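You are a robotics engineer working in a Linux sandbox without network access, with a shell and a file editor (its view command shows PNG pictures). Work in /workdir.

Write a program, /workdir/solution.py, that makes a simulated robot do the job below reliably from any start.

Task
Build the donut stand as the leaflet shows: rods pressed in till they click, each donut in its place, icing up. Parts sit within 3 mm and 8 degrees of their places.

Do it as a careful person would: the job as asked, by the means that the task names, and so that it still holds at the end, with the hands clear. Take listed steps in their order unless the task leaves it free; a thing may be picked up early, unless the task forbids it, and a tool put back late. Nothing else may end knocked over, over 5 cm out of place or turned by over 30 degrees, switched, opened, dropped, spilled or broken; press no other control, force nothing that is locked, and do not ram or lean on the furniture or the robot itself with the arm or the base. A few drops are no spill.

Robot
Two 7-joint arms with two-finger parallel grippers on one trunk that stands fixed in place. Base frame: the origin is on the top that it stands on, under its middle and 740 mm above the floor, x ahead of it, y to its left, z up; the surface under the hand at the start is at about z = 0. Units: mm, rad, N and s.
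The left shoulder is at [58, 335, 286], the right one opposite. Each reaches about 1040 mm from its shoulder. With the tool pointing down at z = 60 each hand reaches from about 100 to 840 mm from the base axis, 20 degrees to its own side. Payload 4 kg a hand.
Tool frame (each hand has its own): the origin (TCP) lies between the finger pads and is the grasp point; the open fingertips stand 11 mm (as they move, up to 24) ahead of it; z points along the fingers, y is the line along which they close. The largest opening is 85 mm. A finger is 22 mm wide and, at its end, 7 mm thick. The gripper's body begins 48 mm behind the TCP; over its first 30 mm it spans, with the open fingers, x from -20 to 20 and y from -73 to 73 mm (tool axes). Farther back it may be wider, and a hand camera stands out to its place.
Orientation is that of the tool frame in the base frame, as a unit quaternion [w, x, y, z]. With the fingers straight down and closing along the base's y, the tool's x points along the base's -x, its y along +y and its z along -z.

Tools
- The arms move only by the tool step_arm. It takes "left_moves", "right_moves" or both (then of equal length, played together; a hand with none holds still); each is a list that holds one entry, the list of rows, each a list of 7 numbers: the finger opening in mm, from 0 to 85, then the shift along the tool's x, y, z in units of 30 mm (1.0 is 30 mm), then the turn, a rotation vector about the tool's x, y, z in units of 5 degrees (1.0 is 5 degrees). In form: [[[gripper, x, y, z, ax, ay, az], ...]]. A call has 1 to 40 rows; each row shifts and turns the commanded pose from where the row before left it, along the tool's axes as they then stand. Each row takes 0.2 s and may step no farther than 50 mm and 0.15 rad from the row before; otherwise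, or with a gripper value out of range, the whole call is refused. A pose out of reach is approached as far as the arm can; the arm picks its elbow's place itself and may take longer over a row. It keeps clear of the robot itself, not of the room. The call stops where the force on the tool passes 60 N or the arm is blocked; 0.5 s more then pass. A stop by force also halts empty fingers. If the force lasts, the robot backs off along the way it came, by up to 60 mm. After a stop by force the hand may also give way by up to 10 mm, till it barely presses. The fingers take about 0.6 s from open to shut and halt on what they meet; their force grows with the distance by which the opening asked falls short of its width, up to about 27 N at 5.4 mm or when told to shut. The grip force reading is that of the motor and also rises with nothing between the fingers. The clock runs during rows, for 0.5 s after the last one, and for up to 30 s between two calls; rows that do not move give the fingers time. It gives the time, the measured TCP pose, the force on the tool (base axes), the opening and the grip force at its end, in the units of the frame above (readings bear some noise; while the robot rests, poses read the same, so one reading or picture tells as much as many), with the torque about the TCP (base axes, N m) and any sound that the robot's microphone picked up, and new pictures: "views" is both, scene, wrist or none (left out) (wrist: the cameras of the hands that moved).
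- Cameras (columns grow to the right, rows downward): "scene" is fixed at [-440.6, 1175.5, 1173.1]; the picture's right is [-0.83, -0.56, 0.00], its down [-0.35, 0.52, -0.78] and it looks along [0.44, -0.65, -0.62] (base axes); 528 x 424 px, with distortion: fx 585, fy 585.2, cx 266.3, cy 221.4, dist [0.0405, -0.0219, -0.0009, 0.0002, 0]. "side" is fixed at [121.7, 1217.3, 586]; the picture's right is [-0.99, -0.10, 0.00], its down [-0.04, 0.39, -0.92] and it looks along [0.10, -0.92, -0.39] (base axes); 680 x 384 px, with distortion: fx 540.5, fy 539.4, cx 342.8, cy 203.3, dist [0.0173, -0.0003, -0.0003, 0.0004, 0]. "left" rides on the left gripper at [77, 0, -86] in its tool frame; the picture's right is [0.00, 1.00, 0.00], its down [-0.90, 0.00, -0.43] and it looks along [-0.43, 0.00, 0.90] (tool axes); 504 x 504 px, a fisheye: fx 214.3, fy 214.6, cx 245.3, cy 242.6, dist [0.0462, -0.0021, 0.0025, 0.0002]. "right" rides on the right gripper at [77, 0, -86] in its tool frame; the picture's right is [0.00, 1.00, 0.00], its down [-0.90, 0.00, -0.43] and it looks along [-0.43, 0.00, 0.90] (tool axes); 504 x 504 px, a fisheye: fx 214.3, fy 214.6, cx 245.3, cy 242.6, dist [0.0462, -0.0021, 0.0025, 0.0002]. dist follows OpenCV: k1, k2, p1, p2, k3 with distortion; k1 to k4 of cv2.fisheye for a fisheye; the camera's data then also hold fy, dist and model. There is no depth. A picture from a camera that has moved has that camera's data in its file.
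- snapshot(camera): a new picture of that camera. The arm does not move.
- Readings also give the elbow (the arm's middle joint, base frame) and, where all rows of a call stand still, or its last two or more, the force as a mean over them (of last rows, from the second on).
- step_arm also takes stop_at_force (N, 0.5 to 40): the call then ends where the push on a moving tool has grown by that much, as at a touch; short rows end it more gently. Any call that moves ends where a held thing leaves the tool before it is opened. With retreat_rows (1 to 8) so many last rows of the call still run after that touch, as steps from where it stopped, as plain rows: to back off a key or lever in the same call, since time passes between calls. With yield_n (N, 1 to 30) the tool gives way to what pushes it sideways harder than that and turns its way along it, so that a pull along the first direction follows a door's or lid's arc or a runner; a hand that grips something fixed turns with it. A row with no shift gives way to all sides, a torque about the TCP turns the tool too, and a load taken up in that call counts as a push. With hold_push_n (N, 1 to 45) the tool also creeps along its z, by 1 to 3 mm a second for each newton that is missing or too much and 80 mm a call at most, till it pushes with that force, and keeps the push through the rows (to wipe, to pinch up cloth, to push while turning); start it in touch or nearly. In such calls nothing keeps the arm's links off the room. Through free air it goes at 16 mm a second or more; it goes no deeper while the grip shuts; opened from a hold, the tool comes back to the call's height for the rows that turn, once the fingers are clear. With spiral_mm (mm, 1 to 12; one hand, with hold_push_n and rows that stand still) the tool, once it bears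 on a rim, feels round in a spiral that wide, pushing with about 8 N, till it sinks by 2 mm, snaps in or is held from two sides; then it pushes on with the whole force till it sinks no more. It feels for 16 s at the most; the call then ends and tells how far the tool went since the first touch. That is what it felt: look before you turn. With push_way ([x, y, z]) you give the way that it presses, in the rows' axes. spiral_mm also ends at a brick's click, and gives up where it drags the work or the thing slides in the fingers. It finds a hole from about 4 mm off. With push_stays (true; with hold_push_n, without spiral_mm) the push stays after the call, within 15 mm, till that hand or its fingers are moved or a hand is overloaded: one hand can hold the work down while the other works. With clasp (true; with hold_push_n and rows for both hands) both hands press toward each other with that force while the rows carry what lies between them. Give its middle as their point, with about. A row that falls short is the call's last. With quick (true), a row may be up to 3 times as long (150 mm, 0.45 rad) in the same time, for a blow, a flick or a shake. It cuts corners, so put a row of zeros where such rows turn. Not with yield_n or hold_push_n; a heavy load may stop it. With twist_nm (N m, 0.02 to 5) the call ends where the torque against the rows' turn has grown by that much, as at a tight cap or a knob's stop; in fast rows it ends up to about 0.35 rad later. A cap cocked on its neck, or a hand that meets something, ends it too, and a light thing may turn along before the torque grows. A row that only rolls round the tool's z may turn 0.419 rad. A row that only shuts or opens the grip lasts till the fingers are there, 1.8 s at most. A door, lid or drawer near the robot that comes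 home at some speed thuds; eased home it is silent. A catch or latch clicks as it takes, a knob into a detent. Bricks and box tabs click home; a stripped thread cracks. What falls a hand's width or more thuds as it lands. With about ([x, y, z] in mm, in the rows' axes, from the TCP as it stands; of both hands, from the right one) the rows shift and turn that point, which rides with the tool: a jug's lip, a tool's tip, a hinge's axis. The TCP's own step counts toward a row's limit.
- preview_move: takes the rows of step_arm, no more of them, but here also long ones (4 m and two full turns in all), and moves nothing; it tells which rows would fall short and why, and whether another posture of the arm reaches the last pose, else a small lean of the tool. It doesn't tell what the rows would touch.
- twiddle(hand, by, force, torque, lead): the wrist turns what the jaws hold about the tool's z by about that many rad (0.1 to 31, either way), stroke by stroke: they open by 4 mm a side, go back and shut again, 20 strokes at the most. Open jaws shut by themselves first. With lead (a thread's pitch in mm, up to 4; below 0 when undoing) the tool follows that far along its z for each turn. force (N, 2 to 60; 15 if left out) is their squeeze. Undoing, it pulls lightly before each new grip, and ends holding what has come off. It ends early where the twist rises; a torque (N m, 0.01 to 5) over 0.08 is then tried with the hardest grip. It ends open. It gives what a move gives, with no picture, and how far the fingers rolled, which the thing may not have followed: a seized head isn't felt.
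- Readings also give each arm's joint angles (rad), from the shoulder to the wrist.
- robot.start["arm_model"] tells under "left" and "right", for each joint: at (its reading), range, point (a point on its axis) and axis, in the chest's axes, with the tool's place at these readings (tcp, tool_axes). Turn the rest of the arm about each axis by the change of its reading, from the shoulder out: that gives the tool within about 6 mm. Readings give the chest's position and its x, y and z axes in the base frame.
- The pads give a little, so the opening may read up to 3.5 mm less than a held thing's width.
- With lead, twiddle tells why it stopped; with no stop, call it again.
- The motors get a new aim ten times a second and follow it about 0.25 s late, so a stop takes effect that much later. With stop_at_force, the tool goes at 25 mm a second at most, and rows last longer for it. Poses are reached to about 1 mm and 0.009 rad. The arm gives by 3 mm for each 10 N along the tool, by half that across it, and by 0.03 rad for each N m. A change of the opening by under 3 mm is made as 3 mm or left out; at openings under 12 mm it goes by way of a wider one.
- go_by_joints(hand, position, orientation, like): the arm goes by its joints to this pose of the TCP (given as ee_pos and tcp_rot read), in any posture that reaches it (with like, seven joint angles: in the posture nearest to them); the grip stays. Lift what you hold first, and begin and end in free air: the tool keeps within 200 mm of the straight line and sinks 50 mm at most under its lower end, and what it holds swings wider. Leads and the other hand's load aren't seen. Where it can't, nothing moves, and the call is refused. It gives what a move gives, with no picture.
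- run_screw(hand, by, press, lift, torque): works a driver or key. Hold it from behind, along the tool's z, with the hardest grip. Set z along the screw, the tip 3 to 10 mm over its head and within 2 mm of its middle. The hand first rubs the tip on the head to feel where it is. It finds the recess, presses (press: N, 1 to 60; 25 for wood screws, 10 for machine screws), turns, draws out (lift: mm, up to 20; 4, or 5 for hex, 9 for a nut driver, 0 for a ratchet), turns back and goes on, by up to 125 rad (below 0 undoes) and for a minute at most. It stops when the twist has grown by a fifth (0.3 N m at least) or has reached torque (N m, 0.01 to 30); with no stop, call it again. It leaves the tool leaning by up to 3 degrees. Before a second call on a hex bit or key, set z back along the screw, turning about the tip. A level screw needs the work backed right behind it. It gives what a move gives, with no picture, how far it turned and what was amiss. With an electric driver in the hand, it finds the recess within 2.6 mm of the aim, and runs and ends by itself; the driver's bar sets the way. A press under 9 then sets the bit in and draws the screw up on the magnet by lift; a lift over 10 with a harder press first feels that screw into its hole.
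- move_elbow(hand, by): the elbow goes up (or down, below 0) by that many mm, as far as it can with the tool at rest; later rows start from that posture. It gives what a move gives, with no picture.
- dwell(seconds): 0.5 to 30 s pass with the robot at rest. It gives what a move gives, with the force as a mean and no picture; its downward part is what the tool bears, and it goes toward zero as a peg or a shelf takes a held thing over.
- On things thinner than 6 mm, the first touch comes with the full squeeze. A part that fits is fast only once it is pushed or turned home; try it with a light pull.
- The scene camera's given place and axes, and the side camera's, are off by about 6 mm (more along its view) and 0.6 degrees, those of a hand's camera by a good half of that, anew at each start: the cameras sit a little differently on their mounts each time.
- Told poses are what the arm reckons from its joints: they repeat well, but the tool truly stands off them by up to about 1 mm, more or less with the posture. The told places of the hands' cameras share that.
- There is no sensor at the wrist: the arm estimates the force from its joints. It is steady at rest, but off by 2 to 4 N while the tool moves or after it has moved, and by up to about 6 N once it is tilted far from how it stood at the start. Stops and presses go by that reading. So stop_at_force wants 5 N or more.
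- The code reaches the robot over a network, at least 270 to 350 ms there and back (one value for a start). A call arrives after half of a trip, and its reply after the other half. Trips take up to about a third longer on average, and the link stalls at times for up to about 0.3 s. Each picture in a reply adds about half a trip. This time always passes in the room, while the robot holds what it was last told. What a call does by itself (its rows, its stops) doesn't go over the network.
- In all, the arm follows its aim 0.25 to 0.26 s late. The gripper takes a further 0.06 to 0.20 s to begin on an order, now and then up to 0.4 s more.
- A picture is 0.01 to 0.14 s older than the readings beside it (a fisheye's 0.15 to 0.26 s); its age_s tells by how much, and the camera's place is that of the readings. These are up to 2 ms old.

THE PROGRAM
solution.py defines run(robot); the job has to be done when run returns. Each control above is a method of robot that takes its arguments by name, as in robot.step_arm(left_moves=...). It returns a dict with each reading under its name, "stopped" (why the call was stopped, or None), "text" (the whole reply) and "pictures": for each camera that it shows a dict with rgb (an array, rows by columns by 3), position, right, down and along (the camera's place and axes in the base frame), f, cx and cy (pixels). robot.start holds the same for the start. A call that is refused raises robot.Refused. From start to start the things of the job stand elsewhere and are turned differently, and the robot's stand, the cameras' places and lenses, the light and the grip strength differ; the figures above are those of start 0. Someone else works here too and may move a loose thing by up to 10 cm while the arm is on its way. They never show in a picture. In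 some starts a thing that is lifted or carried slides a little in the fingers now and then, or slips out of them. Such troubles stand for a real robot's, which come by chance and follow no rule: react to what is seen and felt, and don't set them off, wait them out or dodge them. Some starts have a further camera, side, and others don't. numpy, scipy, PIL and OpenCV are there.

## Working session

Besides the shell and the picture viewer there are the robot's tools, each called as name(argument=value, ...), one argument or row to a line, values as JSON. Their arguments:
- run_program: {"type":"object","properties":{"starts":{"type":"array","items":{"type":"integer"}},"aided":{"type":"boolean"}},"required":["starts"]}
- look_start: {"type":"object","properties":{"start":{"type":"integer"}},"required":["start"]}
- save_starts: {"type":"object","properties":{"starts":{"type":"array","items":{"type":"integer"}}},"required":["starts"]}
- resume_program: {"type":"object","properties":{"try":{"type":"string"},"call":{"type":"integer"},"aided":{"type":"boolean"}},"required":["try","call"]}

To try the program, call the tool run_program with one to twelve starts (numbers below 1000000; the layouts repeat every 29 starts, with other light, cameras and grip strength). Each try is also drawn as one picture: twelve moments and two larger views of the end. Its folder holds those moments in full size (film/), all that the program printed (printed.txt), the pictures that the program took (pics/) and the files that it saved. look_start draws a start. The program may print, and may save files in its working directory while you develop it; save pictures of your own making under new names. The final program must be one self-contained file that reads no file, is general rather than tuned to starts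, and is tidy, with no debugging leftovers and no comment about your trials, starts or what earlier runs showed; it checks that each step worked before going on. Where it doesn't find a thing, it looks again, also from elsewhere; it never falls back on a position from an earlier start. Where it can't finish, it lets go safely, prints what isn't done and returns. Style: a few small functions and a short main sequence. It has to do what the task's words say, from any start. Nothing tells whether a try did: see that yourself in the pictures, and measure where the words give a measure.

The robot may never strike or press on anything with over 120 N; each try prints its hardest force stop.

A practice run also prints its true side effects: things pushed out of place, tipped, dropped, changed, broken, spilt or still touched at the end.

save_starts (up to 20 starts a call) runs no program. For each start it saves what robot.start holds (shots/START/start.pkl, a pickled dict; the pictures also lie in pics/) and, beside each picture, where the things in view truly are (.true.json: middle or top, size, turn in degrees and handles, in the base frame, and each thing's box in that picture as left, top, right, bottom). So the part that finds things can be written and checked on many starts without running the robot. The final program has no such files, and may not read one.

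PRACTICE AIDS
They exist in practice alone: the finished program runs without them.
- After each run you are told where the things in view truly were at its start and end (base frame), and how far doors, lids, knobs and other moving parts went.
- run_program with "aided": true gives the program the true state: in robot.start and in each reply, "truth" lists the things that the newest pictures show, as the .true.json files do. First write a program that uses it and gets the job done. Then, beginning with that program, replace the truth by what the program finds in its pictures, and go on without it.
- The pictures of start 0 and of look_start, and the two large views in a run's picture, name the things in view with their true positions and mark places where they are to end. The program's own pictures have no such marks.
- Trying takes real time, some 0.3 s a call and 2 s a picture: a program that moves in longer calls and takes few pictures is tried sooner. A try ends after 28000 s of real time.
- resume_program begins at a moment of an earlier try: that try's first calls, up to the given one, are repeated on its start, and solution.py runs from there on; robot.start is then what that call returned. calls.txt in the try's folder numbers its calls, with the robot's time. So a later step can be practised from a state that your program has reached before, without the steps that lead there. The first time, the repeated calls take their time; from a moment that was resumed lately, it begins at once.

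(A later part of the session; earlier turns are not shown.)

```bash
cd /workdir && wc -l src/*.py && cat build.sh && cat src/p1_model.py src/p2_arm.py
```

```text
   60 src/dbg.py
  103 src/p1_model.py
  194 src/p2_arm.py
   48 src/p3_picture.py
   79 src/p4_find.py
  114 src/p5_edges.py
   91 src/p6_plan.py
  367 src/p7_job.py
 1056 total
#!/bin/bash
# ./build.sh [final] | [RUN STEP [COUNT]]
cd /workdir
if [ "$1" = final ]; then cat src/p[0-9]*.py | grep -v '^ *note(' | sed -e :a -e '/^\n*$/{$d;N;ba' -e '}' > solution.py; exit; fi
cat src/p[0-9]*.py > solution.py
python3 - "$@" >> solution.py <<'P'
import sys,pickle,glob
a=sys.argv[1:]; R=None; C=0
if a and a[0]!='-':
    d=glob.glob(f'/workdir/runs/{a[0]}*')[0]; R=pickle.load(open(d+'/states.pkl','rb'))[int(a[1])]
    L=open(d+'/log.txt').read().split('\n'); T=[l.split()[1] for l in L if l.startswith(f'#{R[0]} ')][0]
    print('resume',d,'log call',R[0],T,[l for l in open(d+'/calls.txt').read().split('\n') if l and abs(float(l.split()[1])-float(T[1:]))<0.6],file=sys.stderr)
if len(a)>2: C=int(a[2])
print(f'RESUME={R!r}\nCOUNT={C}')
P
cat src/dbg.py >> solution.py
python3 -m py_compile solution.py
"""Builds the donut stand: rods, discs, donuts, finials and sign, in the leaflet's order."""
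import functools
import itertools
from dataclasses import dataclass

import cv2
import numpy as np
from scipy.ndimage import map_coordinates
from scipy.optimize import least_squares
from scipy.spatial.transform import Rotation as Rot

# ---------------------------------------------------------------- the kit (mm, degrees)

UP = np.array([0.0, 0.0, 1.0])
BASE_TOP, RACK_TOP, TRAY_TOP = 24.0, 20.0, 5.0
BUSHES = {'left': (-95, 16), 'middle': (0, 16), 'right': (95, 16)}
SLOT = (0, -51.1)
SEAT = 8.0
CAP_DEPTH = 13.0

# name: kind, width, height, place in the rack
KIT = {
    'short rod': ('rod', 8, 100, (-70, 64, 4)),
    'medium rod': ('rod', 8, 126, (0, 64, 4)),
    'long rod': ('rod', 8, 152, (70, 64, 4)),
    'horseshoe': ('finial', 23, 65, (-70, -70, RACK_TOP)),
    'trophy': ('finial', 23, 65, (0, -70, RACK_TOP)),
    'rose': ('finial', 23, 65, (70, -70, RACK_TOP)),
    'sign': ('sign', 72, 37, (0, -120, 4)),
    'disc': ('disc', 56, 11, None),
    'chocolate': ('donut', 54, 26, None),
    'strawberry': ('donut', 54, 26, None),
    'vanilla': ('donut', 54, 26, None),
}
STEPS = [
    ('medium rod', 'left'), ('long rod', 'middle'), ('short rod', 'right'),
    ('disc', 'left'), ('disc', 'middle'), ('disc', 'right'),
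    ('strawberry', 'left'), ('chocolate', 'middle'), ('vanilla', 'right'),
    ('vanilla', 'left'), ('strawberry', 'middle'), ('chocolate', 'right'),
    ('chocolate', 'left'), ('vanilla', 'middle'), ('strawberry', 'middle'),
    ('rose', 'right'), ('horseshoe', 'left'), ('trophy', 'middle'),
    ('sign', 'slot'),
]


class Trouble(Exception):
    """A step did not go as it should."""


@dataclass(eq=False)
class Part:
    """A part of the kit; foot is the middle of its underside."""
    name: str
    foot: np.ndarray
    yaw: float = 0.0

    def __post_init__(self):
        self.kind, self.width, self.height, _ = KIT[self.name]

    def blocks(self):
        """Upright rounded boxes round it: x, y, yaw, half length, half width, radius, top."""
        x, y, z = self.foot
        if self.kind == 'sign':
            return [(x, y, self.yaw, 36, 3, 0, z + self.height)]
        if self.kind == 'finial':
            return [(x, y, 0, 0, 0, 11.5, z + 22), (x, y, self.yaw, 21, 7, 0, z + self.height)]
        if self.kind == 'donut':
            return [(x, y, 0, 0, 0, 27, z + 19), (x, y, 0, 0, 0, 21, z + self.height)]
        return [(x, y, 0, 0, 0, self.width / 2, z + self.height)]

    def shells(self):
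        """Point sets whose convex hulls hold it."""
        for x, y, yaw, length, width, radius, top in self.blocks():
            rim = circle(radius + 2, 12) + np.sign(circle(1, 12)) * [length, width, 0]
            yield at((x, y, yaw), [*(rim + self.foot[2] * UP), *(rim + top * UP)])


def spin(yaw):
    return Rot.from_euler('z', yaw, degrees=True)


def at(frame, points):
    """Points given in a frame (x, y, yaw) on the table, in the robot's base frame."""
    return spin(frame[2]).apply(np.array(points, float)) + [frame[0], frame[1], 0]


def within(frame, points):
    """The reverse of at."""
    return spin(-frame[2]).apply(points - np.array([frame[0], frame[1], 0]))


def circle(radius, count=24):
    return radius * spin((np.arange(count)[:, None] + 0.5) * 360 / count).apply([1, 0, 0])


def unit(v):
    return v / np.linalg.norm(v, axis=-1, keepdims=True)


def apart(a, b):
    return float(np.hypot(a[0] - b[0], a[1] - b[1]))


# ---------------------------------------------------------------- arms

SIGN = {'left': 1, 'right': -1}
UPPER_ARM, FOREARM, WRIST_TO_TCP = 421.0, 314.0, 309.5


def attitude(yaw, pitch=0.0):
    """Fingers down, the camera facing along yaw; a pitch below 0 brings the camera on top."""
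    return Rot.from_euler('ZY', [yaw, -pitch], degrees=True) * Rot.from_quat([0, 1, 0, 0])


def heading_of(turn):
    x, y, _ = turn.apply([0, 1, 0])
    return np.degrees(np.arctan2(-x, y))


def posture(side, point, turn, swivel=0.0):
    """Joint angles for a tool pose, the elbow swivelled from on top, and their room to their ends."""
    def zyz(m):
        return np.arctan2(m[1, 2], m[0, 2]), np.arccos(np.clip(m[2, 2], -1, 1)), np.arctan2(m[2, 1], -m[2, 0])

    s = SIGN[side]
    wrist = point - WRIST_TO_TCP * turn.apply(UP) - [60, 330 * s, 286]
    span, bearing = np.linalg.norm(wrist), np.arctan2(wrist[1], wrist[0])
    elbow = np.arccos(np.clip((span ** 2 - UPPER_ARM ** 2 - FOREARM ** 2) / (2 * UPPER_ARM * FOREARM), -1, 1))
    lift = np.arccos(wrist[2] / span) - np.arcsin(min(1, FOREARM * np.sin(elbow) / span))
    upper = Rot.from_rotvec(swivel * wrist / span) * Rot.from_euler('ZY', [bearing, lift])
    a, b, c = zyz(upper.as_matrix()) if swivel else (bearing, lift, 0.0)
    if abs(c) > np.pi / 2:
        a, b, c = a - np.pi * np.sign(a), -b, c - np.pi * np.sign(c)
    roll, flex, twist = zyz(((upper * Rot.from_euler('y', elbow)).inv() * turn * spin(180)).as_matrix())
    room = min((span - 247) / 80, (728 - span) / 60, 2.0 - flex, flex - 0.3, 2.5 - abs(roll),
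               2.85 - abs(twist), 2.0 - abs(bearing), (np.hypot(*wrist[:2]) - 150) / 100)
    return [-s * a, b, s * c, elbow, s * roll, flex, s * twist], room


def fingertip(opening):
    """How far the fingertips stand ahead of the TCP."""
    return np.interp(opening, [0, 25, 55, 72, 85], [24, 23.5, 20, 15.5, 11])


def box(x0, x1, y0, y1, z0, z1):
    """Points on a box's surface."""
    ticks = [np.linspace(a, b, int((b - a) / 7) + 2) for a, b in ((x0, x1), (y0, y1), (z0, z1))]
    grid = np.stack(np.meshgrid(*ticks), -1).reshape(-1, 3)
    return grid[((grid == grid.min(0)) | (grid == grid.max(0))).any(1)]


def gripper(opening):
    """The gripper's pieces, as points in the tool frame."""
    half, tip = opening / 2, fingertip(opening)
    knee, root = np.array([0, half + 30, tip - 40]), np.array([0, 66, -68])
    outer = np.vstack([box(-14, 14, -14, 0, -3, 0) + p for p in np.linspace(knee, root, 8)])
    inner = np.vstack([box(-19, 19, 0, 10, -3, 0) + p for p in np.linspace([0, half + 3, tip - 38], [0, 12, -70], 8)])
    finger = [box(-11, 11, half, half + 9, tip - 37, tip), outer, inner]
    return finger + [p * [1, -1, 1] for p in finger] + [box(-20, 20, -36, 36, -78, -48),
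                                                        box(-32, 32, -42, 42, -100, -78)]


@functools.cache
def hull(opening):
    """Points all over the hand, its camera and the wrist, in the tool frame."""
    wrist = [circle(38 if z > -150 else 48, 30) + z * UP for z in range(-100, -330, -10)]
    return np.vstack([*gripper(opening), *wrist, box(-56, -30, -22, 22, -120, -80), box(66, 97, -14, 14, -112, -80),
                      box(38, 70, -10, 10, -122, -102), box(35, 85, -45, 45, -165, -135)])


def clearance(points, blocks):
    """The least distance of the points from the blocks."""
    blocks = np.array(blocks, float)
    blocks = blocks[np.hypot(*(blocks[:, :2] - points[0, :2]).T) - blocks[:, 3:6].sum(1) < 330]
    x, y, yaw, length, width, radius, top = blocks.T[..., None]
    dx, dy, c, s = points[:, 0] - x, points[:, 1] - y, np.cos(np.radians(yaw)), np.sin(np.radians(yaw))
    beside = np.hypot(np.maximum(abs(dx * c + dy * s) - length, 0), np.maximum(abs(dy * c - dx * s) - width, 0))
    return np.maximum(beside - radius, points[:, 2] - top).min(initial=100)


def best_posture(side, points, turn):
    """The posture at the first point that keeps most room at all of them, and that room."""
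    best = None, -np.inf
    for swivel in (0.0, 0.45, -0.45):
        found = [posture(side, point, turn, swivel) for point in points]
        room = min(0.45, *(r for _, r in found)) - 0.1 * abs(swivel)
        if room > best[1]:
            best = found[0][0], room
        if room > 0.35:
            break
    return best


def aloft(side, point, turn, height):
    """The point raised to travel height, and drawn toward the shoulder if it is far out."""
    high = np.array([point[0], point[1], max(height, point[2])])
    wrist = high - WRIST_TO_TCP * turn.apply(UP) - [60, 330 * SIGN[side], 286]
    excess = np.hypot(*wrist[:2]) - np.sqrt(650 ** 2 - wrist[2] ** 2)
    return high - max(0, excess) * unit(wrist * [1, 1, 0])


class Arm:
    """One arm: its last readings, the pose that it was last told, and its camera's mounting error."""

    def __init__(self, robot, side):
        self.robot, self.side, self.clicks = robot, side, 0
        self.read(robot.start)
        self.aim, self.facing, self.opening = self.point, self.turn, 85.0
        self.mounting = np.zeros(6)

    def read(self, reply):
        w, x, y, z = reply[f'{self.side}_tcp_rot']
        self.point, self.turn = np.array(reply[f'{self.side}_ee_pos'], float), Rot.from_quat([x, y, z, w])
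        self.width, self.squeeze = reply[f'{self.side}_gripper_width'], reply[f'{self.side}_finger_force']
        self.force, self.text = np.array(reply[f'{self.side}_wrist_force'], float), reply['text']
        self.stopped = bool(reply['stopped'])
        self.clicks += any(line.startswith('heard') and 'snap' in line for line in self.text.splitlines())

    def moves(self, rows):
        return {f'{self.side}_moves': [[[float(v) for v in (self.opening, *row)] for row in rows]]}

    def step(self, rows, **feel):
        self.read(self.robot.step_arm(**self.moves(rows), **feel))

    def move(self, point, stride=40, **feel):
        """Goes straight to the point; tells whether it got there without a stop."""
        way = point - self.aim
        if np.linalg.norm(way) < 0.05:
            return True
        count = int(np.clip(np.ceil(np.linalg.norm(way) / stride), 1, 40))
        self.step([[*self.facing.inv().apply(way) / count / 30, 0, 0, 0]] * count, **feel)
        if 'out of reach' in self.text:
            self.aim, self.facing = self.point, self.turn
            raise Trouble(f'the {self.side} hand does not reach {point.round()}')
        self.aim = self.aim + way * np.clip((self.point - self.aim) @ way / (way @ way), 0, 1) if self.stopped else point
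        return not self.stopped

    def face(self, turn):
        """Turns the tool a little, on the spot."""
        way = (self.facing.inv() * turn).as_rotvec(degrees=True)
        count = int(np.linalg.norm(way) / 8) + 1
        self.step([[0, 0, 0, *way / count / 5]] * count)
        self.facing = turn

    def grip(self, opening):
        self.opening = opening
        self.step([[0] * 6] * 3)

    def ease(self, point, **feel):
        """Moves to a point below, making up for how far the hand now stands beside its aim."""
        return self.move(point - (self.point - self.aim) * [1, 1, 0], 10, **feel)

    def swing(self, point, turn, onward=(), choosy=True):
        """Goes through free air by the joints, into a posture that also suits the onward points."""
        x, y, z, w = turn.as_quat().tolist()
        wish = {'like': [float(q) for q in best_posture(self.side, [point, *onward], turn)[0]]} if choosy else {}
        try:
            self.read(self.robot.go_by_joints(hand=self.side, position=point.tolist(), orientation=[w, x, y, z], **wish))
        except self.robot.Refused:
            return False
        self.aim, self.facing = (self.point, self.turn) if self.stopped else (point, turn)
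        return True

    def glide(self, point, turn, onward=()):
        """Goes straight through free air, turning whichever way round keeps all in reach."""
        short = (heading_of(turn) - heading_of(self.facing) + 180) % 360 - 180
        for yaw in (short, short - np.copysign(360, short)):
            lean = ((spin(yaw) * self.facing).inv() * turn).as_rotvec(degrees=True)
            count = int(max(np.linalg.norm(point - self.aim) / 45, (abs(yaw) + np.linalg.norm(lean)) / 8)) + 1
            poses = [(self.aim + s * (point - self.aim), spin(s * yaw) * self.facing * Rot.from_rotvec(s * lean, True))
                     for s in np.linspace(0, 1, count + 1)] + [(p, turn) for p in onward]
            rows = [[*r.inv().apply(q - p) / 30, *(r.inv() * t).as_rotvec(True) / 5]
                    for (p, r), (q, t) in zip(poses, poses[1:])]
            if len(rows) <= 40 and 'every row is in reach' in self.robot.preview_move(**self.moves(rows))['text']:
                self.step(rows[:count])
                self.aim, self.facing = (self.point, self.turn) if self.stopped else (point, turn)
                return True
        return False

    def jump(self, point, turn, onward=()):
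        """Gets to a pose through free air, if need be by way of one high in front of the shoulder."""
        def reaches(*pose):
            return self.swing(*pose) or self.glide(*pose) or self.swing(*pose, choosy=False)

        front = np.array([420.0, 280.0 * SIGN[self.side], 380.0]), attitude(180), ()
        if not (reaches(point, turn, onward) or reaches(*front) and reaches(point, turn, onward)):
            raise Trouble(f'the {self.side} arm finds no way to {point.round()}')

    def look(self):
        return Picture(self.robot.snapshot(camera=self.side)['pictures'][self.side], self)

    def park(self):
        spot = np.array([200.0, 650.0 * SIGN[self.side], 350.0])
        if np.linalg.norm(self.point - spot) > 20:
            self.jump(spot, attitude(-120 * SIGN[self.side]))
```

```bash
cd /workdir && cat src/p3_picture.py src/p4_find.py src/p5_edges.py
```

```text
# ---------------------------------------------------------------- pictures


class Picture:
    """A hand camera's picture, with what the hand and other things hide in it."""

    def __init__(self, shot, arm):
        self.shot, self.mounting = shot, arm.mounting
        rgb = cv2.GaussianBlur(shot['rgb'].astype(np.float32), (0, 0), 0.6)
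        grey = (rgb.min(2) > 0.72 * rgb.max(2)) & (rgb.min(2) > 80) & (rgb.max(2) < 245)
        tint = np.median(rgb[grey] / rgb[grey].mean(1, keepdims=True), 0)
        self.rgb = rgb / tint.astype(np.float32)
        self.open = np.zeros(rgb.shape[:2], np.uint8)
        cv2.circle(self.open, (round(shot['cx']), round(shot['cy'])), 240, 1, -1)
        for piece in gripper(arm.width):
            self.hide(arm.point + arm.turn.apply(piece))

    def pose(self, mounting=None):
        """The camera's place and axes, corrected by its mounting error (mm, degrees)."""
        error = self.mounting if mounting is None else mounting
        axes = np.array([self.shot['right'], self.shot['down'], self.shot['along']], float)
        return self.shot['position'] + error[:3] @ axes, Rot.from_rotvec(-error[3:], degrees=True).as_matrix() @ axes

    def project(self, points, mounting=None):
        place, axes = self.pose(mounting)
        local = (points - place) @ axes.T
        off = np.hypot(local[..., 0], local[..., 1]) + 1e-9
        angle = np.arctan2(off, local[..., 2])
        bent = angle * np.polyval([*self.shot['dist'][::-1], 1], np.minimum(angle, 1.6) ** 2) / off
        return local[..., :2] * bent[..., None] * [self.shot['f'], self.shot['fy']] + [self.shot['cx'], self.shot['cy']]

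    def hide(self, points):
        cv2.fillConvexPoly(self.open, cv2.convexHull(self.project(points).round().astype(np.int32)), 0)

    def read(self, pixels, layers=None):
        """Colours at the pixels, and whether each is in plain view."""
        grid = pixels.reshape(-1, pixels.shape[-2], 2).astype(np.float32)
        values = cv2.remap(self.rgb if layers is None else layers, grid, None, cv2.INTER_LINEAR)
        seen = cv2.remap(self.open, grid, None, cv2.INTER_NEAREST) > 0
        return values.reshape(*pixels.shape[:-1], -1), seen.reshape(pixels.shape[:-1])

    def plan(self, middle, reach, cell):
        """The level plane round the middle as seen from above: its points, colours and what is seen."""
        ticks = np.arange(-reach, reach + cell / 2, cell)
        points = middle + np.stack([*np.meshgrid(ticks, ticks), np.zeros((len(ticks),) * 2)], -1)
        return points, *self.read(self.project(points))


# ---------------------------------------------------------------- finding things by colour

# log red/green, log blue/green, least and most brightness
COLOURS = {
    'strawberry': (0.5, 0.13, 90, 300), 'vanilla': (0.06, -0.12, 110, 300), 'chocolate': (0.41, -0.21, 40, 190),
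    'disc': (0.23, -0.38, 105, 300), 'rack': (0.2, -0.14, 35, 135),
}


def field(x0, x1, y0, y1, pitch=6):
    xs, ys = (np.linspace(a, b, int((b - a) / pitch) + 1) for a, b in ((x0, x1), (y0, y1)))
    return np.array([(x, y, 0) for x in xs for y in ys])


def border(x0, x1, y0, y1, pitch=6):
    points = field(x0, x1, y0, y1, pitch)
    return points[np.isin(points[:, 0], (x0, x1)) | np.isin(points[:, 1], (y0, y1))]


def likeness(rgb, name):
    """How much each pixel looks like the named thing, 0 to 1."""
    red, blue, least, most = COLOURS[name]
    logs, bright = np.log(rgb + 3), rgb.max(-1)
    off = np.hypot(logs[..., 0] - logs[..., 1] - red, logs[..., 2] - logs[..., 1] - blue)
    off /= 0.055 + 0.13 * np.hypot(red, blue)
    return np.clip(1.6 - off, 0, 1) * np.clip(np.minimum(bright - least, most - bright) / 20, 0, 1)


def search(picture, layers, marks, middle, reach, yaws=(0,), cell=3.0):
    """Scores a pattern of marks (points, layer, weight) at all places; gives places, scores and yaws."""
    half = int(max(np.linalg.norm(points, axis=1).max() for points, _, _ in marks) / cell) + 2
    places, rgb, seen = picture.plan(middle, (round(reach / cell) + half) * cell, cell)
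    maps = np.dstack(layers(rgb, seen)).astype(np.float32)
    scores = []
    for yaw in yaws:
        kernel = np.zeros((2 * half + 1, 2 * half + 1, maps.shape[2]), np.float32)
        for points, layer, weight in marks:
            x, y, _ = (spin(yaw).apply(points) / cell + half).round().astype(int).T
            np.add.at(kernel, (y, x, layer), weight / len(points))
        scores.append(cv2.matchTemplate(maps, kernel, cv2.TM_CCORR))
    places = places[half:-half, half:-half]
    on_bench = (places[..., 0] > 40) & (places[..., 0] < 470)
    return places, np.max(scores, 0) * on_bench, np.array(yaws)[np.argmax(scores, 0)]


def best_frame(places, scores, yaws):
    best = np.unravel_index(scores.argmax(), scores.shape)
    return scores[best], np.array([*places[best][:2], yaws[best]], float)


def spot_base(picture, middle, reach):
    """A white slab with three dark bushes and a dark slot; gives a score and its frame."""
    bushes = np.vstack([circle(3, 6) + [*bush, 0] for bush in BUSHES.values()])
    marks = [(field(-135, 135, -35, 55, 15), 0, 0.5), (border(-138, 138, -62, 61), 0, 1.0),
             (border(-153, 153, -76, 76), 0, -0.6), (field(-34, 34, -54, -48, 3), 0, -0.5), (bushes, 0, -0.4)]
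    return best_frame(*search(picture, lambda rgb, seen: [np.where(seen, np.minimum(rgb[..., 2] / 210, 1), 0.6)],
                              marks, np.array([*middle[:2], BASE_TOP]), reach, range(0, 360, 3)))


def spot_rack(picture, middle, reach, yaws=range(0, 360, 4)):
    """A dark wooden board, at first with three oak discs across it; gives a score and its frame."""
    discs = np.vstack([circle(16, 10) + [x, 0, 0] for x in (-75, 0, 75)])
    marks = [(field(-95, 95, -130, 78, 15), 0, 0.5), (border(-98, 98, -134, 81), 0, 0.5),
             (border(-112, 112, -148, 95), 0, -0.5), (discs, 1, 0.5)]
    return best_frame(*search(picture, lambda rgb, seen: [likeness(rgb, 'rack') * seen, likeness(rgb, 'disc') * seen],
                              marks, np.array([*middle[:2], RACK_TOP + 3]), reach, yaws))


def spot_rings(picture, name, middle, reach):
    """The discs, or donuts of one icing, whose tops lie at the middle's height; gives scores and places."""
    body = np.vstack([circle(radius, 36) for radius in (11, 15, 19, 22, 24)])
    marks = [(body, 0, 1.0), (np.vstack([circle(30, 36), circle(34, 36)]), 0, -1.0), (circle(1.5, 4), 0, -0.25)]
    places, scores, _ = search(picture, lambda rgb, seen: [np.where(seen, likeness(cv2.medianBlur(rgb, 5), name), 0.2)],
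                               marks, middle, reach, cell=1.5)
    scores = cv2.GaussianBlur(scores, (0, 0), 1)
    peaks = (scores == cv2.dilate(scores, np.ones((35, 35)))) & (scores > 0.3)
    return sorted(zip(scores[peaks], places[peaks]), key=lambda found: -found[0])


# ---------------------------------------------------------------- measuring things by their edges


def round_edge(centre, radius, count=24):
    """An edge as rows of a point, its outward way and its way along."""
    out = circle(1, count)
    return np.stack([centre + radius * out, out, np.cross(UP, out)], 1)


def straight_edge(start, end, out, pitch=4):
    start, end = np.array(start, float), np.array(end, float)
    points = np.linspace(start, end, int(np.linalg.norm(end - start) / pitch) + 3)[1:-1]
    return np.stack(np.broadcast_arrays(points, np.array(out, float), unit(end - start)), 1)


def square_edge(x0, x1, y0, y1, z, pitch=4):
    return np.vstack([straight_edge((x0, y, z), (x1, y, z), (0, s, 0), pitch) for y, s in ((y0, -1), (y1, 1))] +
                     [straight_edge((x, y0, z), (x, y1, z), (s, 0, 0), pitch) for x, s in ((x0, -1), (x1, 1))])


def placed(edge, pose):
    """The edge moved to a pose: x, y, yaw and a rise."""
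    moved = edge @ spin(pose[2]).as_matrix().T
    moved[:, 0] += [pose[0], pose[1], pose[3]]
    return moved


def far_sides(edge, pose, picture):
    """Those parts of a slab's top edge whose side faces are turned away from the camera."""
    moved = placed(edge, pose)
    return edge[((picture.pose()[0] - moved[:, 0]) * moved[:, 1]).sum(1) < 0]


def outline(part, picture):
    """The edge of a round part as the camera sees it, in the part's own frame."""
    edge = round_edge([0, 0, 0], 1, 48)
    out = edge[:, 1]
    sight = part.foot + part.width / 2 * out + min(part.height, 22) / 2 * UP - picture.pose()[0]
    normal = unit(out - UP * (out * sight).sum(1, keepdims=True) / sight[:, 2:])
    if part.kind == 'donut':
        bulge = np.array([10.5, 10.5, 13])
        edge[:, 0] = 16 * out + 13 * UP + unit(normal * bulge) * bulge
    else:
        edge[:, 0] = part.width / 2 * out + UP * min(part.height, 22) * (normal[:, 2:] > 0)
    edge[:, 1] = normal
    return edge


def trace(picture, edge, reach, rise):
    """Finds the edge in the picture, up to reach pixels across it: pixels, normals, and which are sound.

    Across it, outward, the colours weighted by rise grow; with no rise any change of colour counts."""
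    pixels = picture.project(edge[:, 0])
    normals = unit(picture.project(edge[:, 0] + 0.1 * edge[:, 2]) - pixels)[:, ::-1] * [1, -1]
    normals *= np.sign(((picture.project(edge[:, 0] + 0.1 * edge[:, 1]) - pixels) * normals).sum(1))[:, None]
    steps = np.arange(-reach - 1, reach + 1.1, 0.5)
    rgb, seen = picture.read(pixels[:, None] + steps[:, None] * normals[:, None])
    change = rgb[:, 4:] - rgb[:, :-4]
    change = np.linalg.norm(change, axis=2) / 1.7 if rise is None else change @ rise
    best = change[:, 1:-1].argmax(1) + 1
    before, peak, after = (change[np.arange(len(best)), best + k] for k in (-1, 0, 1))
    offset = steps[best + 2] + 0.25 * (before - after) / np.minimum(before - 2 * peak + after, -1e-6)
    sound = (peak > 14) & (peak >= before) & (peak >= after)
    return pixels + offset[:, None] * normals, normals, sound & seen.all(1), seen.all(1)


def misfit(picture, edge, traced, mounting=None):
    pixels, normals, sound, _ = traced
    return ((picture.project(edge[sound, 0], mounting) - pixels[sound]) * normals[sound]).sum(1)


def fit(picture, edges, guess, leeway, reaches=(5, 3, 2)):
    """Fits a thing's edges (edge, rise, weight) from a guessed pose that may be off by about leeway.

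    Gives the pose and the share of the edge in view that was found."""
    guess, leeway = np.array(guess, float), np.array(leeway, float)
    pose, edges = guess, [edge for edge in edges if len(edge[0])]
    for reach in reaches:
        traces = [trace(picture, placed(edge, pose), reach, rise) for edge, rise, _ in edges]

        def errors(shift):
            return [misfit(picture, placed(edge, guess + shift * leeway), traced) * weight
                    for (edge, _, weight), traced in zip(edges, traces)]

        shift = least_squares(lambda s: np.concatenate([*errors(s), 0.5 * s]), (pose - guess) / leeway,
                              loss='soft_l1' if reach > 2 else 'cauchy', f_scale=0.5, x_scale=1 / leeway).x
        pose = guess + shift * leeway
    found = sum((abs(error) < 0.9 * weight).sum() for error, (_, _, weight) in zip(errors(shift), edges))
    return pose, found / max(sum(traced[3].sum() for traced in traces), 0.2 * sum(len(e[0]) for e in edges))


BRASS_EDGE = np.vstack([square_edge(-38.7, 38.7, SLOT[1] - 6.7, SLOT[1] + 6.7, BASE_TOP, 3)] +
                       [round_edge([*bush, BASE_TOP], 8.3) for bush in BUSHES.values()])
BASE_EDGE = square_edge(-144.2, 144.2, -66.85, 66.85, BASE_TOP, 6)
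RACK_EDGE = square_edge(-104.3, 104.3, -138.7, 89.2, RACK_TOP)
RED, GREEN, BLUE = np.eye(3)


def calibrate(pictures, frames):
    """The camera's mounting error and the base's frame, from views of the base's brass from several sides."""
    traces = [trace(p, placed(BRASS_EDGE, pose), 2, BLUE) for p, pose in zip(pictures, frames)]

    def errors(x):
        mounting, frame, slips = x[:6], x[6:9], x[9:].reshape(-1, 4)
        views = [misfit(picture, placed(BRASS_EDGE, np.append(frame, 0) + slip * [1, 1, 0.15, 1]), traced, mounting)
                 for picture, traced, slip in zip(pictures, traces, slips)]
        return np.concatenate([*views, 1.0 * x[9:], 0.15 * mounting[:3], 1.0 * mounting[3:]])

    start = np.concatenate([np.zeros(6), frames[0][:3], np.zeros(4 * len(pictures))])
    start = least_squares(errors, start).x
    x = least_squares(errors, start, loss='soft_l1', f_scale=0.5).x
    return x[:6], x[6:9]
```

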